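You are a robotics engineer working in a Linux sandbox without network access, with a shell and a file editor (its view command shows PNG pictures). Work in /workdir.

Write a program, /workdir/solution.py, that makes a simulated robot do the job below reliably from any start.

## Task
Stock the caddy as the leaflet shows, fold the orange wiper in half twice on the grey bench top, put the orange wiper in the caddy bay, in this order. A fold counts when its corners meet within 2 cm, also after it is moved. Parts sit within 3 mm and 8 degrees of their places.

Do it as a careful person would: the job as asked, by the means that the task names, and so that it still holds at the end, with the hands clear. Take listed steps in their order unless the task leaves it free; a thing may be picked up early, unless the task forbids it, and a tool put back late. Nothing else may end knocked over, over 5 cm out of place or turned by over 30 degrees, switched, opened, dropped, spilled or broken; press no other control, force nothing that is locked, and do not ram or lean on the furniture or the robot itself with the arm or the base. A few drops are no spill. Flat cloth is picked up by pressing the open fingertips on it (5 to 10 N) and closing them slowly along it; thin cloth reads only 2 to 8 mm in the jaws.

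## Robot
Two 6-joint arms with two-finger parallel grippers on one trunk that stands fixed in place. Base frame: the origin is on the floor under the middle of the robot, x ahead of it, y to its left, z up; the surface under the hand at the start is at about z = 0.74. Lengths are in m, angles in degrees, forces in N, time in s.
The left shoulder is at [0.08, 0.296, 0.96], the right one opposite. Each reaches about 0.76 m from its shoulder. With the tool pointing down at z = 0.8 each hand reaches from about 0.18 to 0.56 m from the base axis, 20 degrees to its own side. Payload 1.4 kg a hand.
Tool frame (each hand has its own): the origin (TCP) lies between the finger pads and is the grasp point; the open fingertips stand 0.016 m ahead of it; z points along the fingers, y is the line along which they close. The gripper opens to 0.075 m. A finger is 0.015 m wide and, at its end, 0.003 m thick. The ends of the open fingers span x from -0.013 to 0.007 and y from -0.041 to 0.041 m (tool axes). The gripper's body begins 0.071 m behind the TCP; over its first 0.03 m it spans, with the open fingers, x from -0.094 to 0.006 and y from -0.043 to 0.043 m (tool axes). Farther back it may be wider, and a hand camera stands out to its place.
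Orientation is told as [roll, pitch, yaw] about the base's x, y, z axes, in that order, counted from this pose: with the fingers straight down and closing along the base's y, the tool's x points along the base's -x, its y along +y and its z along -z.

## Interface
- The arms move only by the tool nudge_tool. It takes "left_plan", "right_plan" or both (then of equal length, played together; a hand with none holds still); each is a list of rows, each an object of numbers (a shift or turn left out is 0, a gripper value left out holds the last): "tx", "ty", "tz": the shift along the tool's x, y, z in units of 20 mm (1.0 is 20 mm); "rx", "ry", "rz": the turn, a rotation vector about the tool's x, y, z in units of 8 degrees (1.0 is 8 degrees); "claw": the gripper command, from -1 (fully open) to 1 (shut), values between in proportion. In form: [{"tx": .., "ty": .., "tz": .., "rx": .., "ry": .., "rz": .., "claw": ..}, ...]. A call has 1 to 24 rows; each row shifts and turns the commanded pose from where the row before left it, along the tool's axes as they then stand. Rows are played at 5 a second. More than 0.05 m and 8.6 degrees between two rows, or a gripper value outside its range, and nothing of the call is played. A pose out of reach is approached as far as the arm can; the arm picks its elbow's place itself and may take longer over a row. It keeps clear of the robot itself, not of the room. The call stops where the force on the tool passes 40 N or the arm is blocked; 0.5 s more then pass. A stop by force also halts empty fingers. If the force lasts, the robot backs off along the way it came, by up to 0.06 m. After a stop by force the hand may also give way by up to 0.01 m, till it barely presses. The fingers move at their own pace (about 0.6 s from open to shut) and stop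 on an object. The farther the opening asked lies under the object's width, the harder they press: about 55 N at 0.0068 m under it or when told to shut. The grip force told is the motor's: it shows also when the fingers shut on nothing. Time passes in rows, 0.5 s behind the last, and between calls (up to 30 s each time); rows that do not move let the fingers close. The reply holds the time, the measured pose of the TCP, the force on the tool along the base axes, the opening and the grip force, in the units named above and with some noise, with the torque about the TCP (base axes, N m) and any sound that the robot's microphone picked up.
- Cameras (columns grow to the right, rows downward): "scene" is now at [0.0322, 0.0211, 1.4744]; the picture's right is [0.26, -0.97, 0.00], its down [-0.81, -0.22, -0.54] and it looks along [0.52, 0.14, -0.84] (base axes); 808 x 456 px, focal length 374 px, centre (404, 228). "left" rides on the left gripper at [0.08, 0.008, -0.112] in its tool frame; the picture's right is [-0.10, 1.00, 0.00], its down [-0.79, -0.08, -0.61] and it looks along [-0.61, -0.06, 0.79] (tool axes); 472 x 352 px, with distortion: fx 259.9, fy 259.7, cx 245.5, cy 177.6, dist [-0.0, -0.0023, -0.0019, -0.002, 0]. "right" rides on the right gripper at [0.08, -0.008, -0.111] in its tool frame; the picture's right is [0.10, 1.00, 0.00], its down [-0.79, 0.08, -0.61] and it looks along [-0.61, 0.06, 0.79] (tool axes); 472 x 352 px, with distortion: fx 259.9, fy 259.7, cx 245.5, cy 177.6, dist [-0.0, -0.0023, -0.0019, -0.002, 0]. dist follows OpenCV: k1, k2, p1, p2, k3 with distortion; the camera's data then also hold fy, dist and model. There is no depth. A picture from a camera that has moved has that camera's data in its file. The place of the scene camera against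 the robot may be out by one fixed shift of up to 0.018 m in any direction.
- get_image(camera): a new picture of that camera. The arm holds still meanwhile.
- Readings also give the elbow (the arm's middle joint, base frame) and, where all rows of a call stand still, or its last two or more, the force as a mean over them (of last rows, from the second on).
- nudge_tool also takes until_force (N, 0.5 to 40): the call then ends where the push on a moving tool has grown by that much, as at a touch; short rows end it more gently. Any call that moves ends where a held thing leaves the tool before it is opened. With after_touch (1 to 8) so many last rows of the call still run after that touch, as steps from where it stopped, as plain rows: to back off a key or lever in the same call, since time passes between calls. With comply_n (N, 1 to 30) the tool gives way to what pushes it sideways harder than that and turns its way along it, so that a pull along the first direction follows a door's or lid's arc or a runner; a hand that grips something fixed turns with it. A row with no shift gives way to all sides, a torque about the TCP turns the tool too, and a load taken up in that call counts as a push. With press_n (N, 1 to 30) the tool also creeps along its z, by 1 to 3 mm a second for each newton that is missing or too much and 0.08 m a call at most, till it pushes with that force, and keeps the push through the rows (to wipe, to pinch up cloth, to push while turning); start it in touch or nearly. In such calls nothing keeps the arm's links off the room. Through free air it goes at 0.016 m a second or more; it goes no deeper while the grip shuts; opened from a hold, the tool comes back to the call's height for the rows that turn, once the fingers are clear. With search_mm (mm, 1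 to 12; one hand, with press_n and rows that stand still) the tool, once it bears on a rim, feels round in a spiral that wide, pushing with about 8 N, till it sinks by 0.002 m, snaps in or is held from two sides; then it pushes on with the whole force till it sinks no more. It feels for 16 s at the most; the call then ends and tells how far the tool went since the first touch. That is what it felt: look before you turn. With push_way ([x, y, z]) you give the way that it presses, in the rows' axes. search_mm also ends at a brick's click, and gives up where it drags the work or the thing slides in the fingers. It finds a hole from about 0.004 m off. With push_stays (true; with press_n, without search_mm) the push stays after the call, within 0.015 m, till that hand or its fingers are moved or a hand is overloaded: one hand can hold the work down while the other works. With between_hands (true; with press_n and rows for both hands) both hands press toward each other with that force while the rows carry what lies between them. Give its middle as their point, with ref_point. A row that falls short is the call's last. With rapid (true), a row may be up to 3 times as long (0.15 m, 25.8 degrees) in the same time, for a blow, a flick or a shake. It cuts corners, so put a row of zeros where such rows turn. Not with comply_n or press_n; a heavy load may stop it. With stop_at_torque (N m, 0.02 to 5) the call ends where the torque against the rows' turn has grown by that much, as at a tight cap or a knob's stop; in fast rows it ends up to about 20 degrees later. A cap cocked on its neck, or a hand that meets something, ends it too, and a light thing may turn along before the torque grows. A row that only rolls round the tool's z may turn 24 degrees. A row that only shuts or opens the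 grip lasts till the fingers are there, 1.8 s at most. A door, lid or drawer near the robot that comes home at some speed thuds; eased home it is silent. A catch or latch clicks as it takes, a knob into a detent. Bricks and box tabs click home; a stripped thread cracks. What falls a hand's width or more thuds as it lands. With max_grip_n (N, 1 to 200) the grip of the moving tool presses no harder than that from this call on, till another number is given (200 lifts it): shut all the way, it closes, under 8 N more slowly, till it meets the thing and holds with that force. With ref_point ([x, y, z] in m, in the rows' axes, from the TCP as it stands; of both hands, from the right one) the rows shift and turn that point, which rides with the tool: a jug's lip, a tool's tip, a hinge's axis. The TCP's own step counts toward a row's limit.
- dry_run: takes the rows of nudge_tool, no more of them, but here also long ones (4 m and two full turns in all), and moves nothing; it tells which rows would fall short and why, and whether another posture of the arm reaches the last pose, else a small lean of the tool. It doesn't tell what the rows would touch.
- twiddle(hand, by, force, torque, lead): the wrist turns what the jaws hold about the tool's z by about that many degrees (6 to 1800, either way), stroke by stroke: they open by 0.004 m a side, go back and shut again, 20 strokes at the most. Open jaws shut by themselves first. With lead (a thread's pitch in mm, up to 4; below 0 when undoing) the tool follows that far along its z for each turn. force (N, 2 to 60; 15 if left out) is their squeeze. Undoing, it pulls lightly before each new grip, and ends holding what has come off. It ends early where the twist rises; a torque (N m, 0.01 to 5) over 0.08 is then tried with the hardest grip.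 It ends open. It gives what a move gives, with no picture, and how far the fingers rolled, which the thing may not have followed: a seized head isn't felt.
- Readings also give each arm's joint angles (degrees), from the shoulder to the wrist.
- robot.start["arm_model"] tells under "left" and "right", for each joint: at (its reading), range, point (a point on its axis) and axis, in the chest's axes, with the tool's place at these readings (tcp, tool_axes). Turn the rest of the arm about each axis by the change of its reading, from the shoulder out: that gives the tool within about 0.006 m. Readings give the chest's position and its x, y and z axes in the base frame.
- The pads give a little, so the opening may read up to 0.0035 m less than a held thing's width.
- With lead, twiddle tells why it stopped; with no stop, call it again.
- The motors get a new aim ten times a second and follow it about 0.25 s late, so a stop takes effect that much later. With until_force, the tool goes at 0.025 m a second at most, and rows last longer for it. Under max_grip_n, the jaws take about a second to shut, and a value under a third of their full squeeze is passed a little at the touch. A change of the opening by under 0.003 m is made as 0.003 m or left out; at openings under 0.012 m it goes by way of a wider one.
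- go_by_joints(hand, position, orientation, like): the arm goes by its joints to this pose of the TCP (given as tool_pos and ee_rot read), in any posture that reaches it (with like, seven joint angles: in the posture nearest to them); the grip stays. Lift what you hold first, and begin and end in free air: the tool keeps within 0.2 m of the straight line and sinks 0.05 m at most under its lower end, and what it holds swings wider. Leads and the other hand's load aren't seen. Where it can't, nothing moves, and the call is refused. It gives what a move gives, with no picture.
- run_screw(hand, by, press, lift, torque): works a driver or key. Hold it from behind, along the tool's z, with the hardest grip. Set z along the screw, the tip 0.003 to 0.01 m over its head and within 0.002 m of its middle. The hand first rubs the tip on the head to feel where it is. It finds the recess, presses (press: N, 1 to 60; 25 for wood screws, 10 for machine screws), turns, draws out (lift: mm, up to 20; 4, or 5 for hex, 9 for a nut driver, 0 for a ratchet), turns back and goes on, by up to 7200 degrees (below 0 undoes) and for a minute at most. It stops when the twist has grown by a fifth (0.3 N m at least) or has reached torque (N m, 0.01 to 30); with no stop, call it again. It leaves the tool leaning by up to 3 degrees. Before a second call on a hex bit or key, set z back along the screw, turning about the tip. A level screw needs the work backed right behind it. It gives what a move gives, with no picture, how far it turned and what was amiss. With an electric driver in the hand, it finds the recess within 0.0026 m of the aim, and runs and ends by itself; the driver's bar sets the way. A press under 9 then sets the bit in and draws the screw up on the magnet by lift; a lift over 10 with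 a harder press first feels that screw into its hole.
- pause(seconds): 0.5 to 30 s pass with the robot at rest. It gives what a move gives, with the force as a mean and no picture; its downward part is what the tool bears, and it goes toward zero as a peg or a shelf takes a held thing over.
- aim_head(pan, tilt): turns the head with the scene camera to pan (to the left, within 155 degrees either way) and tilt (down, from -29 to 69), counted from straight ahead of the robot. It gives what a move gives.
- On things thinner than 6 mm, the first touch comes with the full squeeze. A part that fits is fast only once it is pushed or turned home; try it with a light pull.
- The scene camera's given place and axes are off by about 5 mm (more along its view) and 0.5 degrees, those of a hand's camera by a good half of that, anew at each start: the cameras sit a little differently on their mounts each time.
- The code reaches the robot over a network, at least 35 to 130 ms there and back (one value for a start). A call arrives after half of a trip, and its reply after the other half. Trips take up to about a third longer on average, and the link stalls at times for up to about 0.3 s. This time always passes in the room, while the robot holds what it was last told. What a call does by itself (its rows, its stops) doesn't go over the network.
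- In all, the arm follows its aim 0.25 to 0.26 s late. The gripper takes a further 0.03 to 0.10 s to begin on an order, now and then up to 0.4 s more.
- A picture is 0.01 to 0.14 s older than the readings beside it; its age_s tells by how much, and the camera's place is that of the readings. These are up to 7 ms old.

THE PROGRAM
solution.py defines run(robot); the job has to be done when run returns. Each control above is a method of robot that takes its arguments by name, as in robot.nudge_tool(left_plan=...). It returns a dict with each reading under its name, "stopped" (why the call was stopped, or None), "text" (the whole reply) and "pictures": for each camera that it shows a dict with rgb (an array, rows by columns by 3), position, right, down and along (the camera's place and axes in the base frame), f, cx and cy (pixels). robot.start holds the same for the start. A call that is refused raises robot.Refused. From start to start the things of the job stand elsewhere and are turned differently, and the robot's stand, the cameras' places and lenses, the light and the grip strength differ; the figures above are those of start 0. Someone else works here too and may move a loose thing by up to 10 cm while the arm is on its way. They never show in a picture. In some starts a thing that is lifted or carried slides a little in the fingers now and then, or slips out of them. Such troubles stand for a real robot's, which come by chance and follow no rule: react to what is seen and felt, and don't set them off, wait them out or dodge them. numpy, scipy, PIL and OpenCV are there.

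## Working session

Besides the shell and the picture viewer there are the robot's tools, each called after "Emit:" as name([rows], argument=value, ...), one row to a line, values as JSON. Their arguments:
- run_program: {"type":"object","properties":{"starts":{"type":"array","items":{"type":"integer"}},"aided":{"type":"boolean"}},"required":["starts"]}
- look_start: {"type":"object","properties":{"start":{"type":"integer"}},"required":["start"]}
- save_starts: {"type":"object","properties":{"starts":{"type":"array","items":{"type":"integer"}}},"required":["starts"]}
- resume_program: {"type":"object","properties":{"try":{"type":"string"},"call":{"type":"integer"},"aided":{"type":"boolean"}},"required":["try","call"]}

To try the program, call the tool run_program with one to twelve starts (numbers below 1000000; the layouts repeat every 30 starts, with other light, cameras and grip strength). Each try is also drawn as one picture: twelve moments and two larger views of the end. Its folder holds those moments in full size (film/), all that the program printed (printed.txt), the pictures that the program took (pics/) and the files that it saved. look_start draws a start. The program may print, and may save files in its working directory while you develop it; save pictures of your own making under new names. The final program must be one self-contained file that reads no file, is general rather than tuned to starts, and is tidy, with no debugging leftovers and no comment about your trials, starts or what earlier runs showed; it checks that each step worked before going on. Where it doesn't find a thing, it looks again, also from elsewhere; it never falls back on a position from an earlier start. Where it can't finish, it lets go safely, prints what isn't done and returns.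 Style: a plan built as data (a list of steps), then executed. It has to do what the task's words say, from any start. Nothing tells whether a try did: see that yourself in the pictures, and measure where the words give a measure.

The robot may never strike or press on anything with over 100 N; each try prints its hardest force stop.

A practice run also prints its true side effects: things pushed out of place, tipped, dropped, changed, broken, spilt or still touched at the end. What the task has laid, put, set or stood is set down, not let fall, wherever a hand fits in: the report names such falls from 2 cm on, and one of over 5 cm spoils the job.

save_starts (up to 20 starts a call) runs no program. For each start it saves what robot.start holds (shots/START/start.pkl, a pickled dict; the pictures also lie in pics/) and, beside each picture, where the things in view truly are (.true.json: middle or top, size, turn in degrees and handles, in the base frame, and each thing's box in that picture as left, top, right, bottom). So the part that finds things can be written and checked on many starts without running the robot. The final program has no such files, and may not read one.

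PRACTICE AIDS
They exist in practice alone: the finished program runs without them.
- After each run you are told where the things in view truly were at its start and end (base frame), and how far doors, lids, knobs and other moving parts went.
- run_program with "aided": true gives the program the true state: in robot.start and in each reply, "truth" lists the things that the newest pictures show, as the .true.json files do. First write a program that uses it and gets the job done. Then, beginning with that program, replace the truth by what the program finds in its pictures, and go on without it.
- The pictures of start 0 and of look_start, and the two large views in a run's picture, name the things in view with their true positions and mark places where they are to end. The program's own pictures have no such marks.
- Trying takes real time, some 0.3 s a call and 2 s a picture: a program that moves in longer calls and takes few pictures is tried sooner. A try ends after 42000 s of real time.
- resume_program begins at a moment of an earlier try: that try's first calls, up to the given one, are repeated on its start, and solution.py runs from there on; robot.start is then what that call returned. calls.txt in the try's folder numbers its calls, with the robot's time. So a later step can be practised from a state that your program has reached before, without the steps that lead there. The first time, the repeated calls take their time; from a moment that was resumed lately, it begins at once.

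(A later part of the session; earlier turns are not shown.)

```bash
cd /workdir/dev; python3 - <<'E'
p='src/66_folding.py'; s=open(p).read()
s=s.replace('''            below = [room.lowest.setdefault(hand, tip)] + [tip] * (np.linalg.norm(tip - tops[hand]) > 0.006)
''','''            below = [room.lowest.setdefault(hand, tip)] + ([tip] if np.linalg.norm(tip - tops[hand]) > 0.006 else [])
''')
open(p,'w').write(s)
s=open('loop.py').read()
s=s.replace('''        except Trouble as e:
            dbg('TROUBLE',name,e); let_go''','''        except Exception as e:
            import traceback
            if not isinstance(e,Trouble): dbg('CRASH',traceback.format_exc())
            dbg('TROUBLE',name,e); let_go''')
open('loop.py','w').write(s)
E
./B.sh mix.py '((),800)'; cat > q23.py <<'E'
from mock import *
import glob,pickle
exec(open('loop.py').read())
def views(D,cam): return [load_view(f) for f in sorted(glob.glob(f'../runs/{D}/v*{cam}.pkl'))]
D='145_start0'; V={c:views(D,c) for c in ('scene','left','right')}
cal=pickle.load(open(glob.glob(f'../runs/{D}/s*_cal.pkl')[0],'rb'))
rig=MockRig(); room=dev_room(cal['caddy'],rig.arms); lib._D.on=False; lib._D.ids=[0,1,2,3]
quiet(('PLIES','ST','chosen'))
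def case(scene,looks,f):
    it={h:iter(x) for h,x in looks.items()}; lib._D.truth=scene.truth
    rig.look=lambda c:scene if c=='scene' else next(it[c],looks[c][-1])
    try: f(rig,room,Outline(scene)); print('ok')
    except Trouble as e: print('trouble',e)
    [rig.put(h,park_pose(h)) for h in SIDE]
g=lambda n:load_view(glob.glob(f'../runs/{D}/v{n:03d}_*.pkl')[0])
case(g(1),{'left':[g(2),g(6),g(10)],'right':[g(3),g(7),g(11)]},STEPS[2][1])
case(g(25),{'left':[g(23),g(26)]},STEPS[4][1])
room.lowest={}
case(g(34),{'left':[g(35)]},STEPS[6][1])
case(g(27),{'right':[g(28)]},STEPS[5][1])
for k,n in ((1,1),(2,12),(3,25),(4,27),(5,34),(6,34)):
    if g(n).cam=='scene': print(STEPS[k][0],STEPS[k][2](room,Outline(g(n))))
E
ls ../runs/145_start0 | grep ^v | tr '\n' ' '; python3 q23.py
```

```text
v000_scene.pkl v001_scene.pkl v002_left.pkl v003_right.pkl v004_left.pkl v005_right.pkl v006_left.pkl v007_right.pkl v008_left.pkl v009_right.pkl v010_left.pkl v011_right.pkl v012_scene.pkl v013_right.pkl v014_right.pkl v015_scene.pkl v016_right.pkl v017_scene.pkl v018_right.pkl v019_scene.pkl v020_right.pkl v021_scene.pkl v022_scene.pkl v023_left.pkl v024_left.pkl v025_scene.pkl v026_left.pkl v027_scene.pkl v028_right.pkl v029_right.pkl v030_scene.pkl v031_right.pkl v032_right.pkl v033_scene.pkl v034_scene.pkl v035_left.pkl chosen 0.4 [(-1, 0, array([ 0.2955, -0.0293])), (-1, 0, array([ 0.2914, -0.2685]))]
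PLIES -2 26 {'left': '(-22,0)', 'right': '(-23,3)'}
chosen 0.3 [(-1, 0, array([ 0.3301, -0.0262])), (-1, 0, array([ 0.329 , -0.2624]))]
PLIES -2 28 {'left': '(2,-2)', 'right': '(10,-8)'}
chosen 0.3 [(-1, 0, array([ 0.3061, -0.0235])), (-1, 0, array([ 0.282 , -0.2466]))]
PLIES -2 28 {'left': '(2,-2)', 'right': '(10,-8)'}
chosen 0.3 [(-1, 0, array([ 0.3061, -0.0235])), (-1, 0, array([ 0.282 , -0.2466]))]
PLIES -2 28 {'left': '(2,-2)', 'right': '(10,-8)'}
trouble the wiper's corners do not meet
chosen 0.3 [(-4, 0, array([ 0.2945, -0.0227]))]
PLIES -1 9 {'left': '(5,6)'}
ok
chosen 0.0 [(-3, 0, array([0.3414, 0.2116]))]
PLIES -1 23 {'left': '(17,18)'}
chosen 0.0 [(-3, 0, array([0.3377, 0.1802]))]
PLIES -1 23 {'left': '(17,18)'}
chosen 0.0 [(-3, 0, array([0.3377, 0.1802]))]
PLIES -1 23 {'left': '(17,18)'}
chosen 0.0 [(-3, 0, array([0.3377, 0.1802]))]
PLIES -1 23 {'left': '(17,18)'}
trouble the wiper's corners do not meet
chosen 0.1 [(-5, 0, array([ 0.3344, -0.1302]))]
ok
fold1 True
align True
fold2 True
tidy True
stow True
bay True
```

```bash
cd /workdir/dev; python3 - <<'E'
p='src/66_folding.py'; s=open(p).read()
s=s.replace('''            below = [room.lowest.setdefault(hand, tip)] + ([tip] if np.linalg.norm(tip - tops[hand]) > 0.006 else [])
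''','''            shown = [tip] if np.linalg.norm(tip - tops[hand]) > 0.006 else []
            below = [room.lowest.get(hand, tip), *shown][1 - plies:]
            room.lowest[hand] = below[0]
''')
open(p,'w').write(s)
E
./B.sh mix.py '((),620)'; python3 q23.py | grep -v chosen | head -8
```

```text
PLIES -2 26 {'left': '(-22,0)', 'right': '(-23,3)'}
PLIES -2 7 {'left': '(2,-2)', 'right': '(-3,-4)'}
ok
PLIES -1 9 {'left': '(5,6)'}
ok
PLIES -1 23 {'left': '(17,18)'}
PLIES -1 23 {'left': '(17,18)'}
PLIES -1 23 {'left': '(17,18)'}
```

Emit:
run_program(starts=[25,10,22,5,6,15,0,1,2,3,4,7], aided=true)

```text
start 25: the program ran to its end; ended at 697 s after 410 calls; force stops 0; side effects: none; picture: runs/147_start25/film.png
truly, at the start (base frame, m): oil bottle middle [0.507, 0.265, 0.784], turned -85.0 degrees; spirit bottle middle [0.41, 0.229, 0.778], turned -69.0 degrees; grease pot middle [0.462, 0.385, 0.764], turned 4.0 degrees; polish bottle middle [0.58, 0.252, 0.774], turned -128.0 degrees; swab tube middle [0.555, 0.142, 0.78], turned 46.0 degrees; brass brush middle [0.453, 0.217, 0.781], turned -90.0 degrees; go gauge middle [0.301, 0.254, 0.773], turned -85.0 degrees; loupe middle [0.197, 0.29, 0.761], turned 62.0 degrees; no-go gauge middle [0.254, 0.328, 0.773], turned -67.0 degrees; bristle brush middle [0.225, 0.215, 0.781], turned -93.0 degrees; orange wiper middle [0.373, -0.197, 0.763], its own corners [[0.375, -0.222, 0.741], [0.304, -0.263, 0.741], [0.411, -0.177, 0.748], [0.425, -0.092, 0.741]], 23% lying open; grey bench top top [0.498, -0.16, 0.74], turned -90.0 degrees; caddy bay top [0.298, 0.055, 0.744], turned -90.0 degrees; care caddy middle [0.348, 0.055, 0.752], turned -90.0 degrees; leaflet middle [0.707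, -0.02, 0.873], turned -88.0 degrees
truly, at the end (base frame, m): oil bottle middle [0.507, 0.265, 0.784], turned -85.0 degrees; spirit bottle middle [0.41, 0.229, 0.778], turned -69.0 degrees; grease pot middle [0.462, 0.385, 0.764], turned 4.0 degrees; polish bottle middle [0.58, 0.252, 0.774], turned -128.0 degrees; swab tube middle [0.555, 0.142, 0.78], turned 46.0 degrees; brass brush middle [0.453, 0.217, 0.781], turned -90.0 degrees; go gauge middle [0.301, 0.254, 0.773], turned -85.0 degrees; loupe middle [0.197, 0.29, 0.761], turned 62.0 degrees; no-go gauge middle [0.254, 0.328, 0.773], turned -67.0 degrees; bristle brush middle [0.225, 0.215, 0.781], turned -93.0 degrees; orange wiper middle [0.451, -0.239, 0.744], its own corners [[0.591, -0.37, 0.741], [0.316, -0.383, 0.753], [0.322, -0.091, 0.742], [0.582, -0.103, 0.751]], 88% lying open; grey bench top top [0.498, -0.16, 0.74], turned -90.0 degrees; caddy bay top [0.298, 0.056, 0.744], turned -90.0 degrees

start 10: the program ran to its end; ended at 680 s after 428 calls; force stops 0; side effects: none; picture: runs/147_start10/film.png
truly, at the start (base frame, m): oil bottle middle [0.657, 0.218, 0.784], turned -141.0 degrees; spirit bottle middle [0.432, 0.379, 0.778], turned 60.0 degrees; grease pot middle [0.621, 0.282, 0.764], turned 175.0 degrees; polish bottle middle [0.462, 0.266, 0.774], turned -141.0 degrees; brass brush middle [0.516, 0.292, 0.781], turned -58.0 degrees; go gauge middle [0.35, 0.187, 0.773], turned -100.0 degrees; loupe middle [0.541, 0.198, 0.761], turned 136.0 degrees; no-go gauge middle [0.447, 0.313, 0.773], turned -69.0 degrees; bristle brush middle [0.448, 0.192, 0.781], turned -62.0 degrees; orange wiper middle [0.545, -0.233, 0.762], its own corners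 [[0.55, -0.249, 0.741], [0.5, -0.331, 0.749], [0.569, -0.22, 0.741], [0.552, -0.126, 0.741]], 21% lying open; grey bench top top [0.648, -0.16, 0.74], turned -90.0 degrees; caddy bay top [0.448, 0.055, 0.744], turned -90.0 degrees; care caddy middle [0.498, 0.055, 0.752], turned -90.0 degrees
truly, at the end (base frame, m): oil bottle middle [0.657, 0.218, 0.784], turned -141.0 degrees; spirit bottle middle [0.432, 0.379, 0.778], turned 60.0 degrees; grease pot middle [0.621, 0.282, 0.764], turned 175.0 degrees; polish bottle middle [0.462, 0.266, 0.774], turned -141.0 degrees; swab tube middle [0.716, 0.376, 0.78], turned 49.0 degrees; brass brush middle [0.516, 0.292, 0.781], turned -58.0 degrees; go gauge middle [0.35, 0.187, 0.773], turned -100.0 degrees; loupe middle [0.541, 0.198, 0.761], turned 136.0 degrees; no-go gauge middle [0.447, 0.313, 0.773], turned -69.0 degrees; bristle brush middle [0.418, 0.142, 0.758], turned 91.0 degrees; orange wiper middle [0.446, 0.076, 0.75], its own corners [[0.378, 0.132, 0.765], [0.388, 0.146, 0.745], [0.38, 0.15, 0.747], [0.4, 0.144, 0.748]], 24% lying open; grey bench top top [0.648, -0.16, 0.74], turned -90.0 degrees; caddy bay top [0.448, 0.055, 0.744], turned -90.0 degrees

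start 22: the program ran to its end; ended at 701 s after 406 calls; force stops 0; side effects: none; picture: runs/147_start22/film.png
truly, at the start (base frame, m): oil bottle middle [0.51, 0.236, 0.784], turned -8.0 degrees; spirit bottle middle [0.483, 0.383, 0.778], turned -88.0 degrees; grease pot middle [0.6, 0.145, 0.764], turned -93.0 degrees; polish bottle middle [0.619, 0.246, 0.774], turned 14.0 degrees; swab tube middle [0.284, 0.372, 0.78], turned 147.0 degrees; brass brush middle [0.437, 0.232, 0.781], turned -111.0 degrees; go gauge middle [0.317, 0.189, 0.773], turned -103.0 degrees; loupe middle [0.303, 0.226, 0.761], turned 92.0 degrees; no-go gauge middle [0.312, 0.273, 0.773], turned -71.0 degrees; bristle brush middle [0.441, 0.19, 0.781], turned -72.0 degrees; orange wiper middle [0.458, -0.279, 0.765], its own corners [[0.468, -0.284, 0.741], [0.403, -0.355, 0.741], [0.501, -0.26, 0.76], [0.473, -0.17, 0.741]], 19% lying open; grey bench top top [0.548, -0.16, 0.74], turned -90.0 degrees; caddy bay top [0.348, 0.055, 0.744], turned -90.0 degrees; care caddy middle [0.398, 0.055, 0.752], turned -90.0 degrees
truly, at the end (base frame, m): oil bottle middle [0.51, 0.236, 0.784], turned -8.0 degrees; spirit bottle middle [0.483, 0.383, 0.778], turned -88.0 degrees; grease pot middle [0.6, 0.145, 0.764], turned -93.0 degrees; polish bottle middle [0.619, 0.246, 0.774], turned 14.0 degrees; swab tube middle [0.284, 0.372, 0.78], turned 147.0 degrees; brass brush middle [0.437, 0.232, 0.781], turned -111.0 degrees; go gauge middle [0.317, 0.189, 0.773], turned -103.0 degrees; loupe middle [0.303, 0.226, 0.761], turned 92.0 degrees; no-go gauge middle [0.312, 0.273, 0.773], turned -71.0 degrees; bristle brush middle [0.441, 0.19, 0.781], turned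 -72.0 degrees; orange wiper middle [0.352, -0.233, 0.744], its own corners [[0.298, -0.083, 0.741], [0.31, -0.094, 0.757], [0.281, -0.363, 0.755], [0.284, -0.374, 0.753]], 49% lying open; grey bench top top [0.548, -0.16, 0.74], turned -90.0 degrees; caddy bay top [0.348, 0.055, 0.744], turned -90.0 degrees

start 5: the program ran to its end; ended at 721 s after 409 calls; force stops 0; side effects: none; picture: runs/147_start5/film.png
truly, at the start (base frame, m): oil bottle middle [0.484, 0.358, 0.784], turned 125.0 degrees; spirit bottle middle [0.522, 0.534, 0.778], turned -100.0 degrees; grease pot middle [0.558, 0.401, 0.764], turned -142.0 degrees; polish bottle middle [0.389, 0.493, 0.774], turned 100.0 degrees; swab tube middle [0.729, 0.411, 0.78], turned -170.0 degrees; brass brush middle [0.505, 0.45, 0.781], turned -93.0 degrees; go gauge middle [0.408, 0.442, 0.773], turned -98.0 degrees; loupe middle [0.614, 0.388, 0.761], turned 88.0 degrees; no-go gauge middle [0.298, 0.451, 0.773], turned -85.0 degrees; bristle brush middle [0.367, 0.337, 0.781], turned -95.0 degrees; orange wiper middle [0.541, -0.046, 0.763], its own corners [[0.544, -0.053, 0.743], [0.485, -0.125, 0.741], [0.559, -0.022, 0.741], [0.564, 0.069, 0.741]], 24% lying open; caddy bay top [0.398, 0.205, 0.744], turned -90.0 degrees; care caddy middle [0.448, 0.205, 0.752], turned -90.0 degrees
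truly, at the end (base frame, m): oil bottle middle [0.484, 0.358, 0.784], turned 125.0 degrees; spirit bottle middle [0.522, 0.534, 0.778], turned -100.0 degrees; grease pot middle [0.558, 0.401, 0.764], turned -142.0 degrees; polish bottle middle [0.389, 0.493, 0.774], turned 100.0 degrees; swab tube middle [0.729, 0.411, 0.78], turned -170.0 degrees; brass brush middle [0.505, 0.45, 0.781], turned -93.0 degrees; go gauge middle [0.408, 0.442, 0.773], turned -98.0 degrees; loupe middle [0.614, 0.388, 0.761], turned 88.0 degrees; no-go gauge middle [0.298, 0.451, 0.773], turned -85.0 degrees; bristle brush middle [0.367, 0.337, 0.781], turned -95.0 degrees; orange wiper middle [0.468, -0.163, 0.744], its own corners [[0.301, -0.286, 0.745], [0.359, -0.001, 0.755], [0.613, -0.053, 0.744], [0.591, -0.304, 0.743]], 90% lying open; grey bench top top [0.598, -0.01, 0.74], turned -90.0 degrees; caddy bay top [0.398, 0.207, 0.744], turned -90.0 degrees

start 6: the program ran to its end; ended at 677 s after 397 calls; force stops 0; side effects: none; picture: runs/147_start6/film.png
truly, at the start (base frame, m): oil bottle middle [0.556, 0.306, 0.784], turned 54.0 degrees; spirit bottle middle [0.795, 0.426, 0.778], turned -130.0 degrees; grease pot middle [0.399, 0.462, 0.764], turned -112.0 degrees; polish bottle middle [0.328, 0.315, 0.774], turned -159.0 degrees; swab tube middle [0.443, 0.383, 0.78], turned 158.0 degrees; brass brush middle [0.502, 0.376, 0.781], turned -59.0 degrees; go gauge middle [0.495, 0.333, 0.773], turned -95.0 degrees; loupe middle [0.649, 0.418, 0.761], turned 76.0 degrees; no-go gauge middle [0.351, 0.364, 0.773], turned -58.0 degrees; bristle brush middle [0.405, 0.322, 0.781], turned -78.0 degrees; orange wiper middle [0.6, -0.101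, 0.763], its own corners [[0.59, -0.102, 0.742], [0.541, -0.19, 0.746], [0.63, -0.075, 0.759], [0.63, 0.018, 0.744]], 25% lying open; caddy bay top [0.448, 0.155, 0.744], turned -90.0 degrees; care caddy middle [0.498, 0.155, 0.752], turned -90.0 degrees
truly, at the end (base frame, m): oil bottle middle [0.556, 0.306, 0.784], turned 54.0 degrees; spirit bottle middle [0.795, 0.426, 0.778], turned -130.0 degrees; grease pot middle [0.399, 0.462, 0.764], turned -112.0 degrees; polish bottle middle [0.328, 0.315, 0.774], turned -159.0 degrees; swab tube middle [0.443, 0.383, 0.78], turned 158.0 degrees; brass brush middle [0.502, 0.376, 0.781], turned -59.0 degrees; go gauge middle [0.495, 0.333, 0.773], turned -95.0 degrees; loupe middle [0.649, 0.418, 0.761], turned 76.0 degrees; no-go gauge middle [0.351, 0.364, 0.773], turned -58.0 degrees; bristle brush middle [0.405, 0.322, 0.781], turned -78.0 degrees; orange wiper middle [0.432, 0.143, 0.752], its own corners [[0.398, 0.205, 0.745], [0.367, 0.207, 0.763], [0.362, 0.189, 0.75], [0.374, 0.217, 0.745]], 25% lying open; grey bench top top [0.648, -0.06, 0.74], turned -90.0 degrees; caddy bay top [0.448, 0.155, 0.744], turned -90.0 degrees

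start 15: the program ran to its end; ended at 636 s after 352 calls; force stops 0; side effects: none; picture: runs/147_start15/film.png
truly, at the start (base frame, m): oil bottle middle [0.523, 0.217, 0.784], turned 109.0 degrees; spirit bottle middle [0.594, 0.31, 0.778], turned -38.0 degrees; grease pot middle [0.623, 0.209, 0.764], turned -127.0 degrees; polish bottle middle [0.395, 0.28, 0.774], turned 78.0 degrees; swab tube middle [0.46, 0.299, 0.78], turned -11.0 degrees; brass brush middle [0.523, 0.279, 0.781], turned -75.0 degrees; go gauge middle [0.341, 0.217, 0.773], turned -99.0 degrees; loupe middle [0.345, 0.321, 0.761], turned -153.0 degrees; no-go gauge middle [0.343, 0.267, 0.773], turned -120.0 degrees; bristle brush middle [0.425, 0.228, 0.781], turned -87.0 degrees; orange wiper middle [0.539, -0.325, 0.765], its own corners [[0.526, -0.315, 0.741], [0.492, -0.413, 0.741], [0.579, -0.31, 0.741], [0.567, -0.213, 0.748]], 19% lying open; grey bench top top [0.598, -0.16, 0.74], turned -90.0 degrees; caddy bay top [0.398, 0.055, 0.744], turned -90.0 degrees; care caddy middle [0.448, 0.055, 0.752], turned -90.0 degrees
truly, at the end (base frame, m): oil bottle middle [0.523, 0.217, 0.784], turned 109.0 degrees; spirit bottle middle [0.594, 0.31, 0.778], turned -38.0 degrees; grease pot middle [0.623, 0.209, 0.764], turned -127.0 degrees; polish bottle middle [0.395, 0.28, 0.774], turned 78.0 degrees; swab tube middle [0.46, 0.299, 0.78], turned -11.0 degrees; brass brush middle [0.523, 0.279, 0.781], turned -75.0 degrees; go gauge middle [0.341, 0.217, 0.773], turned -99.0 degrees; loupe middle [0.345, 0.321, 0.761], turned -153.0 degrees; no-go gauge middle [0.343, 0.267, 0.773], turned -120.0 degrees; bristle brush middle [0.425, 0.228,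 0.781], turned -87.0 degrees; orange wiper middle [0.349, -0.248, 0.744], its own corners [[0.28, -0.104, 0.741], [0.284, -0.395, 0.741], [0.288, -0.39, 0.76], [0.277, -0.106, 0.746]], 50% lying open; grey bench top top [0.598, -0.16, 0.74], turned -90.0 degrees; caddy bay top [0.398, 0.055, 0.744], turned -90.0 degrees

start 0: the program ran to its end; ended at 672 s after 399 calls; force stops 0; side effects: none; picture: runs/147_start0/film.png
truly, at the start (base frame, m): spirit bottle middle [0.304, 0.44, 0.778], turned 89.0 degrees; grease pot middle [0.709, 0.355, 0.764], turned -65.0 degrees; polish bottle middle [0.298, 0.344, 0.774], turned 88.0 degrees; swab tube middle [0.407, 0.429, 0.78], turned 78.0 degrees; brass brush middle [0.587, 0.288, 0.781], turned -69.0 degrees; go gauge middle [0.465, 0.403, 0.773], turned -94.0 degrees; loupe middle [0.537, 0.34, 0.761], turned -34.0 degrees; no-go gauge middle [0.393, 0.343, 0.773], turned -64.0 degrees; bristle brush middle [0.352, 0.333, 0.781], turned -68.0 degrees; orange wiper middle [0.424, -0.151, 0.764], its own corners [[0.425, -0.152, 0.741], [0.429, -0.251, 0.747], [0.478, -0.137, 0.753], [0.371, -0.069, 0.741]], 18% lying open; grey bench top top [0.598, -0.06, 0.74], turned -90.0 degrees; caddy bay top [0.398, 0.155, 0.744], turned -90.0 degrees; care caddy middle [0.448, 0.155, 0.752], turned -90.0 degrees
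truly, at the end (base frame, m): oil bottle middle [0.612, 0.344, 0.784], turned -157.0 degrees; spirit bottle middle [0.304, 0.44, 0.778], turned 89.0 degrees; grease pot middle [0.709, 0.355, 0.764], turned -65.0 degrees; polish bottle middle [0.298, 0.344, 0.774], turned 88.0 degrees; swab tube middle [0.407, 0.429, 0.78], turned 78.0 degrees; brass brush middle [0.587, 0.288, 0.781], turned -69.0 degrees; go gauge middle [0.465, 0.403, 0.773], turned -94.0 degrees; loupe middle [0.537, 0.34, 0.761], turned -34.0 degrees; no-go gauge middle [0.393, 0.343, 0.773], turned -64.0 degrees; bristle brush middle [0.352, 0.333, 0.781], turned -68.0 degrees; orange wiper middle [0.341, -0.07, 0.746], its own corners [[0.277, -0.034, 0.746], [0.298, 0.005, 0.748], [0.285, 0.013, 0.742], [0.294, 0.022, 0.745]], 26% lying open; grey bench top top [0.598, -0.06, 0.74], turned -90.0 degrees; caddy bay top [0.398, 0.155, 0.744], turned -90.0 degrees

start 1: the program ran to its end; ended at 703 s after 383 calls; force stops 0; side effects: none; picture: runs/147_start1/film.png
truly, at the start (base frame, m): oil bottle middle [0.482, 0.333, 0.784], turned 59.0 degrees; grease pot middle [0.513, 0.272, 0.764], turned -103.0 degrees; polish bottle middle [0.621, 0.205, 0.774], turned 28.0 degrees; swab tube middle [0.294, 0.373, 0.78], turned 173.0 degrees; brass brush middle [0.423, 0.301, 0.781], turned -76.0 degrees; go gauge middle [0.285, 0.298, 0.773], turned -120.0 degrees; loupe middle [0.555, 0.34, 0.761], turned -21.0 degrees; no-go gauge middle [0.323, 0.33, 0.773], turned -71.0 degrees; bristle brush middle [0.371, 0.283, 0.781], turned -89.0 degrees; orange wiper middle [0.482, -0.222, 0.766], its own corners [[0.471, -0.211, 0.741], [0.436, -0.305, 0.741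], [0.522, -0.212, 0.741], [0.487, -0.108, 0.741]], 19% lying open; grey bench top top [0.548, -0.11, 0.74], turned -90.0 degrees; caddy bay top [0.348, 0.105, 0.744], turned -90.0 degrees; care caddy middle [0.398, 0.105, 0.752], turned -90.0 degrees
truly, at the end (base frame, m): oil bottle middle [0.482, 0.333, 0.784], turned 59.0 degrees; spirit bottle middle [0.641, 0.359, 0.778], turned -139.0 degrees; grease pot middle [0.513, 0.272, 0.764], turned -103.0 degrees; polish bottle middle [0.621, 0.205, 0.774], turned 28.0 degrees; swab tube middle [0.294, 0.373, 0.78], turned 173.0 degrees; brass brush middle [0.423, 0.301, 0.781], turned -76.0 degrees; go gauge middle [0.285, 0.298, 0.773], turned -120.0 degrees; loupe middle [0.555, 0.34, 0.761], turned -21.0 degrees; no-go gauge middle [0.323, 0.33, 0.773], turned -71.0 degrees; bristle brush middle [0.371, 0.283, 0.781], turned -89.0 degrees; orange wiper middle [0.498, -0.228, 0.747], its own corners [[0.584, -0.048, 0.755], [0.58, -0.312, 0.741], [0.461, -0.377, 0.743], [0.345, -0.155, 0.759]], 76% lying open; grey bench top top [0.548, -0.11, 0.74], turned -90.0 degrees; caddy bay top [0.348, 0.105, 0.744], turned -90.0 degrees

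start 2: the program ran to its end; ended at 623 s after 354 calls; force stops 0; side effects: none; picture: runs/147_start2/film.png
truly, at the start (base frame, m): oil bottle middle [0.673, 0.097, 0.784], turned -25.0 degrees; spirit bottle middle [0.434, 0.396, 0.778], turned 99.0 degrees; grease pot middle [0.646, 0.214, 0.764], turned 51.0 degrees; polish bottle middle [0.497, 0.35, 0.774], turned -48.0 degrees; swab tube middle [0.575, 0.346, 0.78], turned -146.0 degrees; brass brush middle [0.493, 0.302, 0.781], turned -73.0 degrees; go gauge middle [0.363, 0.246, 0.773], turned -62.0 degrees; loupe middle [0.504, 0.241, 0.761], turned 89.0 degrees; no-go gauge middle [0.283, 0.22, 0.773], turned -106.0 degrees; bristle brush middle [0.436, 0.254, 0.781], turned -82.0 degrees; orange wiper middle [0.546, -0.233, 0.764], its own corners [[0.55, -0.258, 0.741], [0.528, -0.312, 0.744], [0.571, -0.208, 0.751], [0.534, -0.111, 0.741]], 25% lying open; grey bench top top [0.598, -0.16, 0.74], turned -90.0 degrees; caddy bay top [0.398, 0.055, 0.744], turned -90.0 degrees; care caddy middle [0.448, 0.055, 0.752], turned -90.0 degrees
truly, at the end (base frame, m): oil bottle middle [0.673, 0.097, 0.784], turned -25.0 degrees; spirit bottle middle [0.434, 0.396, 0.778], turned 99.0 degrees; grease pot middle [0.646, 0.214, 0.764], turned 51.0 degrees; polish bottle middle [0.497, 0.35, 0.774], turned -48.0 degrees; swab tube middle [0.575, 0.346, 0.78], turned -146.0 degrees; brass brush middle [0.493, 0.302, 0.781], turned -73.0 degrees; go gauge middle [0.363, 0.246, 0.773], turned -62.0 degrees; loupe middle [0.504, 0.241, 0.761], turned 89.0 degrees; no-go gauge middle [0.283, 0.22, 0.773], turned -106.0 degrees; bristle brush middle [0.436, 0.254, 0.781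], turned -82.0 degrees; orange wiper middle [0.369, -0.247, 0.743], its own corners [[0.324, -0.396, 0.741], [0.308, -0.39, 0.762], [0.282, -0.099, 0.741], [0.313, -0.105, 0.744]], 54% lying open; grey bench top top [0.598, -0.16, 0.74], turned -90.0 degrees; caddy bay top [0.398, 0.055, 0.744], turned -90.0 degrees

start 3: the program ran to its end; ended at 648 s after 364 calls; force stops 0; side effects: none; picture: runs/147_start3/film.png
truly, at the start (base frame, m): oil bottle middle [0.387, 0.395, 0.784], turned -43.0 degrees; spirit bottle middle [0.698, 0.391, 0.778], turned 142.0 degrees; grease pot middle [0.318, 0.297, 0.764], turned -92.0 degrees; polish bottle middle [0.565, 0.319, 0.774], turned 123.0 degrees; swab tube middle [0.467, 0.314, 0.78], turned 97.0 degrees; brass brush middle [0.62, 0.351, 0.781], turned -60.0 degrees; go gauge middle [0.36, 0.285, 0.773], turned -116.0 degrees; loupe middle [0.678, 0.327, 0.761], turned 93.0 degrees; no-go gauge middle [0.41, 0.291, 0.773], turned -69.0 degrees; bristle brush middle [0.571, 0.239, 0.781], turned -63.0 degrees; orange wiper middle [0.599, -0.229, 0.763], its own corners [[0.594, -0.241, 0.742], [0.592, -0.314, 0.741], [0.639, -0.219, 0.741], [0.57, -0.114, 0.741]], 22% lying open; grey bench top top [0.648, -0.11, 0.74], turned -90.0 degrees; caddy bay top [0.448, 0.105, 0.744], turned -90.0 degrees; care caddy middle [0.498, 0.105, 0.752], turned -90.0 degrees
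truly, at the end (base frame, m): oil bottle middle [0.387, 0.395, 0.784], turned -43.0 degrees; spirit bottle middle [0.698, 0.391, 0.778], turned 142.0 degrees; grease pot middle [0.318, 0.297, 0.764], turned -92.0 degrees; polish bottle middle [0.565, 0.319, 0.774], turned 123.0 degrees; swab tube middle [0.467, 0.314, 0.78], turned 97.0 degrees; brass brush middle [0.62, 0.351, 0.781], turned -60.0 degrees; go gauge middle [0.36, 0.285, 0.773], turned -116.0 degrees; loupe middle [0.678, 0.327, 0.761], turned 93.0 degrees; no-go gauge middle [0.41, 0.291, 0.773], turned -69.0 degrees; bristle brush middle [0.571, 0.239, 0.781], turned -63.0 degrees; orange wiper middle [0.399, -0.192, 0.743], its own corners [[0.333, -0.048, 0.741], [0.334, -0.341, 0.741], [0.333, -0.332, 0.757], [0.33, -0.045, 0.741]], 49% lying open; grey bench top top [0.648, -0.11, 0.74], turned -90.0 degrees; caddy bay top [0.448, 0.105, 0.744], turned -90.0 degrees

start 4: the program ran to its end; ended at 640 s after 357 calls; force stops 0; side effects: none; picture: runs/147_start4/film.png
truly, at the start (base frame, m): oil bottle middle [0.644, 0.328, 0.784], turned 156.0 degrees; spirit bottle middle [0.38, 0.391, 0.778], turned 57.0 degrees; grease pot middle [0.551, 0.257, 0.764], turned 90.0 degrees; polish bottle middle [0.31, 0.408, 0.774], turned 50.0 degrees; swab tube middle [0.603, 0.235, 0.78], turned -153.0 degrees; brass brush middle [0.478, 0.303, 0.781], turned -66.0 degrees; go gauge middle [0.411, 0.321, 0.773], turned -60.0 degrees; loupe middle [0.293, 0.254, 0.761], turned 95.0 degrees; no-go gauge middle [0.303, 0.348, 0.773], turned -78.0 degrees; bristle brush middle [0.462, 0.245, 0.781], turned -114.0 degrees; orange wiper middle [0.481, -0.258, 0.769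], its own corners [[0.482, -0.264, 0.741], [0.432, -0.335, 0.745], [0.512, -0.3, 0.741], [0.541, -0.16, 0.742]], 18% lying open; grey bench top top [0.598, -0.11, 0.74], turned -90.0 degrees; caddy bay top [0.398, 0.105, 0.744], turned -90.0 degrees; care caddy middle [0.448, 0.105, 0.752], turned -90.0 degrees
truly, at the end (base frame, m): oil bottle middle [0.644, 0.328, 0.784], turned 156.0 degrees; spirit bottle middle [0.38, 0.391, 0.778], turned 57.0 degrees; grease pot middle [0.551, 0.257, 0.764], turned 90.0 degrees; polish bottle middle [0.31, 0.408, 0.774], turned 50.0 degrees; swab tube middle [0.603, 0.235, 0.78], turned -153.0 degrees; brass brush middle [0.478, 0.303, 0.781], turned -66.0 degrees; go gauge middle [0.411, 0.321, 0.773], turned -60.0 degrees; loupe middle [0.293, 0.254, 0.761], turned 95.0 degrees; no-go gauge middle [0.303, 0.348, 0.773], turned -78.0 degrees; bristle brush middle [0.462, 0.245, 0.781], turned -114.0 degrees; orange wiper middle [0.39, 0.107, 0.751], its own corners [[0.314, 0.16, 0.75], [0.34, 0.13, 0.753], [0.343, 0.189, 0.745], [0.323, 0.186, 0.745]], 27% lying open; grey bench top top [0.598, -0.11, 0.74], turned -90.0 degrees; caddy bay top [0.398, 0.105, 0.744], turned -90.0 degrees

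start 7: the program ran to its end; ended at 640 s after 361 calls; force stops 0; side effects: none; picture: runs/147_start7/film.png
truly, at the start (base frame, m): oil bottle middle [0.527, 0.409, 0.784], turned -39.0 degrees; spirit bottle middle [0.327, 0.471, 0.778], turned 145.0 degrees; grease pot middle [0.615, 0.465, 0.764], turned 28.0 degrees; polish bottle middle [0.488, 0.348, 0.774], turned -71.0 degrees; swab tube middle [0.668, 0.354, 0.78], turned -70.0 degrees; brass brush middle [0.418, 0.415, 0.781], turned -82.0 degrees; go gauge middle [0.352, 0.348, 0.773], turned -96.0 degrees; loupe middle [0.531, 0.511, 0.761], turned 18.0 degrees; no-go gauge middle [0.378, 0.454, 0.773], turned -55.0 degrees; bristle brush middle [0.398, 0.359, 0.781], turned -86.0 degrees; orange wiper middle [0.448, -0.138, 0.76], its own corners [[0.449, -0.149, 0.741], [0.394, -0.229, 0.745], [0.455, -0.099, 0.774], [0.455, -0.026, 0.741]], 23% lying open; grey bench top top [0.598, -0.01, 0.74], turned -90.0 degrees; caddy bay top [0.398, 0.205, 0.744], turned -90.0 degrees; care caddy middle [0.448, 0.205, 0.752], turned -90.0 degrees
truly, at the end (base frame, m): oil bottle middle [0.527, 0.409, 0.784], turned -39.0 degrees; spirit bottle middle [0.327, 0.471, 0.778], turned 145.0 degrees; grease pot middle [0.615, 0.465, 0.764], turned 28.0 degrees; polish bottle middle [0.488, 0.348, 0.774], turned -71.0 degrees; swab tube middle [0.668, 0.354, 0.78], turned -70.0 degrees; brass brush middle [0.418, 0.415, 0.781], turned -82.0 degrees; go gauge middle [0.352, 0.348, 0.773], turned -96.0 degrees; loupe middle [0.531, 0.511, 0.761], turned 18.0 degrees; no-go gauge middle [0.378, 0.454, 0.773], turned -55.0 degrees; bristle brush middle [0.399, 0.32, 0.765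], turned -69.0 degrees; orange wiper middle [0.399, 0.21, 0.754], its own corners [[0.328, 0.289, 0.758], [0.332, 0.268, 0.763], [0.357, 0.256, 0.758], [0.354, 0.284, 0.753]], 26% lying open; grey bench top top [0.598, -0.01, 0.74], turned -90.0 degrees; caddy bay top [0.398, 0.205, 0.744], turned -90.0 degrees
```

```bash
cd /workdir/runs; ../dev/RR.sh 147; grep -l CRASH 147*/log.txt; for R in 147_start{25,10,22,5,6,15}; do echo == $R; grep -hE "\] (ST|PLIES|RESULT (fold|align|tidy|stow|bay))" $R/log.txt | sed 's/^\[[0-9]*s \(c[0-9]*\) t[0-9.]*\]/\1/' | awk '/PLIES/{printf "%s ",$0; next}{print}' | grep -v "RESULT" | sed 's/c[0-9]* ST look/=>/; s/toperr/te/g; s/lowerr/le/g; s/shift/s/g; s/PLIES/P/; s/worst/w/' | cut -c1-170; done
```

```text
147_start0: unfold- turnover- turnover- drawback- drawback- unfold+c239 fold1(28/28)+c258 !'s_corners_do_not_meet align(33/16)- fold2(59)+c348 !'s_corners_do_not_meet tidy(58)- t 671.5
147_start1: unfold+c127 fold1(32/29)+c146 align(6/10)+c169 fold2(39)+c193 tidy(34)+c213 stow(63)+c233 bay(37)+c254 fetch- unfold- t 703.2
147_start10: unfold+c82 fold1(35/36)+c102 !'s_corners_do_not_meet align(4/21)- unfold+c240 fold1(15/36)+c259 align(3/7)+c283 fold2(38)+c307 !'s_corners_do_not_meet tidy(54)- stow(44)+c373 !'s_corners_do_not_meet bay(30)- t 680.3
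147_start15: unfold+c85 fold1(29/35)+c105 align(7/6)+c130 fold2(33)+c152 tidy(47)+c173 stow(52)+c190 bay(52)+c194 fetch- unfold+c287 fold1(33/30)+c307 align(6/20)+c352 t 636.0
147_start2: unfold+c98 fold1(27/27)+c117 align(12/7)+c179 fold2(37)+c200 !he_wiper_where_it_lies tidy(37)- stow(53)- !id_not_catch_the_wiper fetch- fetch- unfold+c335 fold1(27/32)+c354 t 623.2
147_start22: unfold+c92 fold1(27/51)+c112 !'s_corners_do_not_meet align(31/30)- fold2(199)- unfold- drawback+c327 fold1(57/55)+c346 align(23/12)+c406 t 701.0
147_start25: unfold- turnover- drawback+c137 fold1(92/46)+c158 align(15/14)+c187 fold2(30)+c211 !'s_corners_do_not_meet tidy(20)- stow(32)+c284 !'s_corners_do_not_meet bay(45)- fetch- unfold+c410 t 696.8
147_start3: unfold- !id_not_catch_the_wiper unfold- !he_wiper_where_it_lies unfold- unfold+c301 fold1(21/32)+c320 align(4/18)+c364 t 647.5
147_start4: unfold- unfold- turnover+c238 fold1(32/30)+c258 align(13/5)+c282 fold2(37)+c304 tidy(43)+c338 stow(60)+c357 t 640.2
147_start5: unfold+c108 fold1(28/26)+c127 !'s_corners_do_not_meet align(33/98)- !id_not_catch_the_wiper unfold- !id_not_catch_the_wiper unfold- unfold- unfold+c409 t 720.8
147_start6: unfold- unfold- turnover+c206 fold1(17/30)+c225 align(2/8)+c250 fold2(30)+c273 !'s_corners_do_not_meet tidy(48)- stow(26)+c347 !'s_corners_do_not_meet bay(40)- t 676.8
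147_start7: !ped_out_of_the_fingers unfold- unfold+c186 fold1(28/18)+c205 !'s_corners_do_not_meet align(30/25)- fold2(69)+c291 !'s_corners_do_not_meet tidy(58)- stow(44)+c361 t 639.9
== 147_start25
c151 ST hang L (-23,-34,25) R (-13,-31,91)
c154 ST down L (23,-41,7) R (87,-30,0)
c158 ST fold1 L (22,-40,7) R (87,-29,0)
c161 P 44 w 81 l: s (-23,39) te (4,-1) le (1,-1) r: s (-78,9) te (-6,20) le (0,-0) => L (22,-40,7) R (87,-29,0)
c164 P 46 w 80 l: s (-24,39) te (6,-1) le (1,-1) r: s (-77,7) te (-6,22) le (1,0) => L (22,-40,7) R (87,-29,0)
c167 P 48 w 80 l: s (-23,39) te (3,-1) le (-0,-1) r: s (-76,7) te (-7,22) le (1,0) => L (22,-40,7) R (87,-29,0)
c185 P 52 w 12 l: s (-7,-7) te (5,-1) le (0,-2) r: s (3,-1) te (2,-13) le (0,0) => L (6,6,11) R (-2,14,5)
c187 ST align L (6,6,11) R (-2,14,5)
c207 ST down (6,4,11) (-4,-13,15) (10,-27,27) all 39
c211 ST fold2 (6,5,11) (-4,-11,12) (3,-21,21) all 30
c213 P 64 w 17 l: s (9,8) te (-5,13) le (-2,-2) => (6,5,11) (-4,-11,12) (3,-21,21) all 30
c231 P 66 w 18 l: s (-0,16) te (-10,-1) le (-2,-3) => (4,0,7) (1,-19,11) (12,-18,12) all 25
c248 P 68 w 16 l: s (4,9) te (0,-1) le (-2,-2) => (8,10,8) (-2,-8,8) (3,-5,7) all 21
c262 P 70 w 28 l: s (4,4) te (-6,1) le (-5,-12) => (10,10,7) (0,-7,8) (9,-7,13) all 20
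c266 ST tidy (10,10,7) (0,-7,8) (9,-7,13) all 20
c278 ST hang (-24,26,9) (-21,36,36) (-17,36,43) all 59
c280 ST down (4,2,8) (8,-20,8) (12,-27,12) all 32
c284 ST stow (4,3,8) (8,-20,8) (11,-27,12) all 32
c286 P 78 w 22 l: s (-1,22) te (-5,8) le (2,3) => (4,3,8) (8,-20,8) (11,-27,12) all 32
c303 P 80 w 29 l: s (9,28) te (-19,5) le (2,3) => (4,3,8) (-3,-26,9) (16,-30,5) all 35
c319 P 82 w 21 l: s (9,11) te (-31,3) le (2,3) => (8,17,14) (0,-1,9) (30,-3,6) all 31
c333 P 84 w 24 l: s (11,12) te (-38,18) le (2,3) => (10,17,14) (0,-1,8) (37,-18,4) all 45
c336 ST bay (10,17,14) (0,-1,8) (37,-18,4) all 45
== 147_start10
c95 ST hang L (-5,22,29) R (6,18,-17)
c98 ST down L (28,22,0) R (-27,22,-2)
c102 ST fold1 L (28,22,0) R (-27,22,-2)
c105 P 27 w 35 l: s (-24,-21) te (-1,-3) le (-0,-2) r: s (28,-21) te (4,-3) le (2,-2) => L (28,22,0) R (-27,22,-2)
c125 P 31 w 44 l: s (-3,-7) te (3,-1) le (2,-3) r: s (11,-43) te (-5,-8) le (2,-0) => L (5,5,-5) R (-1,51,3)
c144 P 35 w 21 l: s (0,9) te (1,-1) le (9,53) r: s (-17,7) te (3,-1) le (2,1) => L (11,45,0) R (19,-5,-3)
c164 P 39 w 26 l: s (23,17) te (20,17) le (41,55) r: s (1,2) te (3,-1) le (4,2) => L (1,21,0) R (3,1,2)
c167 ST align L (1,21,0) R (3,1,2)
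c252 ST hang L (-3,17,34) R (-5,14,-1)
c255 ST down L (33,14,5) R (-1,15,1)
c259 ST fold1 L (33,14,5) R (-1,15,1)
c262 P 66 w 38 l: s (-33,-14) te (3,-3) le (1,-3) r: s (5,-13) te (2,-4) le (3,-2) => L (33,14,5) R (-1,15,1)
c281 P 70 w 3 l: s (6,1) te (1,-2) le (-2,-2) r: s (2,-3) te (4,-1) le (5,-3) => L (-6,-1,3) R (3,1,1)
c283 ST align L (-6,-1,3) R (3,1,1)
c303 ST down (-6,-5,6) (8,-56,44) (11,-56,41) all 72
c307 ST fold2 (-6,-5,5) (-10,-17,14) (-11,-33,14) all 37
c309 P 82 w 14 l: s (8,13) te (4,18) le (-2,-2) => (-6,-5,5) (-10,-17,14) (-11,-33,14) all 37
c327 P 84 w 30 l: s (3,29) te (-2,-9) le (-1,-2) => (-2,-32,12) (9,-1,17) (0,-23,36) all 43
c336 P 86 w 25 l: s (6,25) te (-4,-0) le (-1,-3) => (-8,-27,1) (10,5,13) (-2,-27,26) all 39
c352 P 88 w 33 l: s (-4,20) te (23,3) le (-2,-27) => (-9,-14,2) (8,8,15) (-19,-38,4) all 54
c356 ST tidy (-9,-14,2) (8,8,15) (-19,-38,4) all 54
c367 ST hang (-10,5,3) (4,31,17) (-5,6,42) all 43
c369 ST down (-7,5,9) (21,-10,12) (-16,-33,10) all 44
c373 ST stow (-7,5,9) (21,-10,12) (-16,-34,11) all 44
c375 P 96 w 43 l: s (14,42) te (0,-3) le (-4,5) => (-7,5,9) (21,-10,12) (-16,-34,11) all 44
c393 P 98 w 28 l: s (-20,12) te (25,2) le (-4,5) => (-7,4,1) (16,-10,3) (-8,-16,11) all 27
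c409 P 100 w 26 l: s (25,14) te (1,-1) le (-4,5) => (-7,5,1) (13,-1,4) (-27,-8,0) all 41
c425 P 102 w 20 l: s (-2,9) te (8,-0) le (-4,5) => (-8,4,2) (12,-2,3) (-10,-14,20) all 30
c428 ST bay (-8,4,2) (12,-2,3) (-10,-14,20) all 30
== 147_start22
c105 ST hang L (-1,24,47) R (6,25,-2)
c108 ST down L (42,24,0) R (-9,23,-4)
c112 ST fold1 L (42,29,0) R (-8,25,-4)
c115 P 30 w 48 l: s (-37,-27) te (-3,-2) le (-1,-0) r: s (12,-25) te (1,-0) le (2,-0) => L (42,29,0) R (-8,25,-4)
c134 P 34 w 33 l: s (7,12) te (-1,-1) le (-2,-0) r: s (12,-32) te (0,1) le (2,0) => L (-5,-11,1) R (-7,31,-3)
c153 P 38 w 29 l: s (5,3) te (-3,0) le (0,1) r: s (-6,-27) te (-15,-19) le (2,0) => L (1,-3,3) R (25,46,1)
c173 P 42 w 31 l: s (15,29) te (-3,-0) le (-3,1) r: s (4,-10) te (-18,-15) le (1,1) => L (-11,-28,0) R (18,25,2)
c176 ST align L (-11,-28,0) R (18,25,2)
c193 ST down (-14,-28,2) (2,-57,7) (-8,-199,0) all 199
c197 ST fold2 (-14,-28,0) (-2,-56,5) (-8,-199,0) all 199
c316 ST hang L (-22,-266,11) R (-18,-275,8)
c323 ST down L (-17,-266,17) R (-17,-283,-7)
c339 ST hang L (-25,-37,44) R (14,-21,49)
c342 ST down L (37,-39,12) R (52,-18,-1)
c346 ST fold1 L (38,-40,13) R (52,-17,-1)
c349 P 94 w 66 l: s (-28,32) te (-7,7) le (-1,-1) r: s (-58,25) te (5,0) le (-4,9) => L (38,-40,13) R (52,-17,-1)
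c366 P 98 w 16 l: s (1,1) te (-9,7) le (0,-1) r: s (11,-14) te (1,-4) le (4,-6) => L (12,-10,16) R (-5,12,0)
c384 P 102 w 16 l: s (1,6) te (-10,5) le (-1,-0) r: s (-10,10) te (4,-4) le (-5,8) => L (12,-12,16) R (4,2,-1)
c404 P 106 w 16 l: s (1,-2) te (-10,7) le (-1,-5) r: s (9,-15) te (4,-3) le (7,-7) => L (12,-11,16) R (-3,11,2)
c406 ST align L (12,-11,16) R (-3,11,2)
== 147_start5
c120 ST hang L (3,-5,27) R (7,-2,29)
c123 ST down L (24,-5,-7) R (29,0,-3)
c127 ST fold1 L (25,-5,-5) R (28,0,-3)
c130 P 33 w 29 l: s (-22,5) te (2,0) le (2,-0) r: s (-25,1) te (1,-1) le (1,-0) => L (25,-5,-5) R (28,0,-3)
c150 P 37 w 46 l: s (-7,-1) te (2,2) le (1,0) r: s (7,-46) te (-3,44) le (-2,-1) => L (9,-1,1) R (-4,1,1)
c168 P 41 w 64 l: s (17,62) te (55,73) le (1,1) r: s (-36,-20) te (-25,37) le (-37,-38) => L (-68,-134,-58) R (27,-55,0)
c188 P 45 w 73 l: s (-20,10) te (51,3) le (-37,-34) r: s (-12,-71) te (-1,-0) le (-34,-99) => L (-65,-47,-57) R (-18,-28,0)
c191 ST align L (-65,-47,-57) R (-18,-28,0)
== 147_start6
c218 ST hang L (-18,-10,-1) R (-30,-16,16)
c221 ST down L (-5,-17,-1) R (26,-13,8)
c225 ST fold1 L (-4,-16,-2) R (26,-13,8)
c228 P 59 w 33 l: s (8,17) te (2,-1) le (3,1) r: s (-27,13) te (3,2) le (-1,2) => L (-4,-16,-2) R (26,-13,8)
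c248 P 63 w 2 l: s (4,-1) te (4,1) le (4,2) r: s (5,1) te (0,-1) le (-0,3) => L (0,1,2) R (-2,4,6)
c250 ST align L (0,1,2) R (-2,4,6)
c269 ST down (0,2,2) (-5,-19,16) (4,-32,25) all 41
c273 ST fold2 (0,2,2) (-8,-16,4) (4,-23,18) all 30
c275 P 75 w 20 l: s (11,17) te (-8,8) le (4,2) => (0,2,2) (-8,-16,4) (4,-23,18) all 30
c292 P 77 w 22 l: s (-16,8) te (9,2) le (4,1) => (0,2,2) (-8,-15,2) (13,-9,18) all 27
c309 P 79 w 14 l: s (11,11) te (4,0) le (4,1) => (0,3,2) (-11,-12,0) (-8,-9,16) all 20
c326 P 81 w 36 l: s (-26,-0) te (-0,3) le (4,1) => (-1,3,2) (-12,-4,1) (26,-4,31) all 48
c330 ST tidy (-1,3,2) (-12,-4,1) (26,-4,31) all 48
c341 ST hang (0,9,5) (-15,11,14) (-5,39,30) all 49
c343 ST down (-2,18,-6) (-18,11,-6) (-9,11,20) all 28
c347 ST stow (-2,17,-6) (-19,12,-6) (-11,11,18) all 26
c349 P 89 w 13 l: s (-9,-5) te (3,5) le (-20,11) => (-2,17,-6) (-19,12,-6) (-11,11,18) all 26
c363 P 91 w 29 l: s (19,15) te (-0,-1) le (-18,10) => (-7,21,-1) (-32,-20,-1) (-29,2,9) all 48
c378 P 93 w 23 l: s (-14,3) te (4,-0) le (-22,2) => (-11,18,0) (-9,-10,11) (-4,7,21) all 30
c394 P 95 w 18 l: s (7,5) te (-2,-3) le (-32,-4) => (-24,12,0) (-36,-16,5) (-31,2,18) all 40
c397 ST bay (-24,12,0) (-36,-16,5) (-31,2,18) all 40
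== 147_start15
c98 ST hang L (-8,5,47) R (13,-1,29)
c101 ST down L (35,2,-5) R (29,0,-3)
c105 ST fold1 L (35,2,-3) R (29,0,-4)
c108 P 27 w 36 l: s (-33,-3) te (4,-2) le (3,-3) r: s (-25,1) te (-2,-3) le (-1,-2) => L (35,2,-3) R (29,0,-4)
c128 P 31 w 2 l: s (5,1) te (0,1) le (2,-5) r: s (5,1) te (-6,2) le (1,-1) => L (0,-6,-1) R (6,-3,1)
c130 ST align L (0,-6,-1) R (6,-3,1)
c148 ST down (0,-5,0) (28,-27,-2) (4,-30,16) all 39
c152 ST fold2 (0,-5,1) (-7,-11,0) (-2,-32,6) all 33
c154 P 43 w 12 l: s (1,-5) te (2,27) le (2,-6) => (0,-5,1) (-7,-11,0) (-2,-32,6) all 33
c171 P 45 w 6 l: s (6,5) te (6,37) le (2,-5) => (-2,-9,-1) (-8,-38,-3) (-7,-45,13) all 47
c173 ST tidy (-2,-9,-1) (-8,-38,-3) (-7,-45,13) all 47
c184 ST hang (2,3,11) (13,8,35) (-5,21,67) all 70
c186 ST down (3,-4,-1) (14,-22,-5) (-1,-52,5) all 52
c190 ST stow (3,-4,-1) (14,-21,-5) (-3,-52,5) all 52
c192 P 53 w 5 l: s (-2,2) te (7,47) le (-0,-3) => (3,-4,-1) (14,-21,-5) (-3,-52,5) all 52
c194 ST bay (3,-4,-1) (14,-21,-5) (-3,-52,5) all 52
c300 ST hang L (-22,-10,30) R (-9,-10,29)
c303 ST down L (30,-13,3) R (28,-6,8)
c307 ST fold1 L (30,-13,4) R (28,-6,8)
c310 P 84 w 36 l: s (-32,9) te (6,-0) le (1,-4) r: s (-30,6) te (3,-1) le (-2,-1) => L (30,-13,4) R (28,-6,8)
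c330 P 88 w 23 l: s (3,-5) te (4,-3) le (0,-2) r: s (20,-15) te (0,-1) le (0,-1) => L (-4,6,4) R (-17,15,5)
c350 P 92 w 9 l: s (5,9) te (4,-3) le (3,4) r: s (-5,1) te (4,-6) le (-1,-1) => L (-3,-2,5) R (4,5,19)
c352 ST align L (-3,-2,5) R (4,5,19)
```

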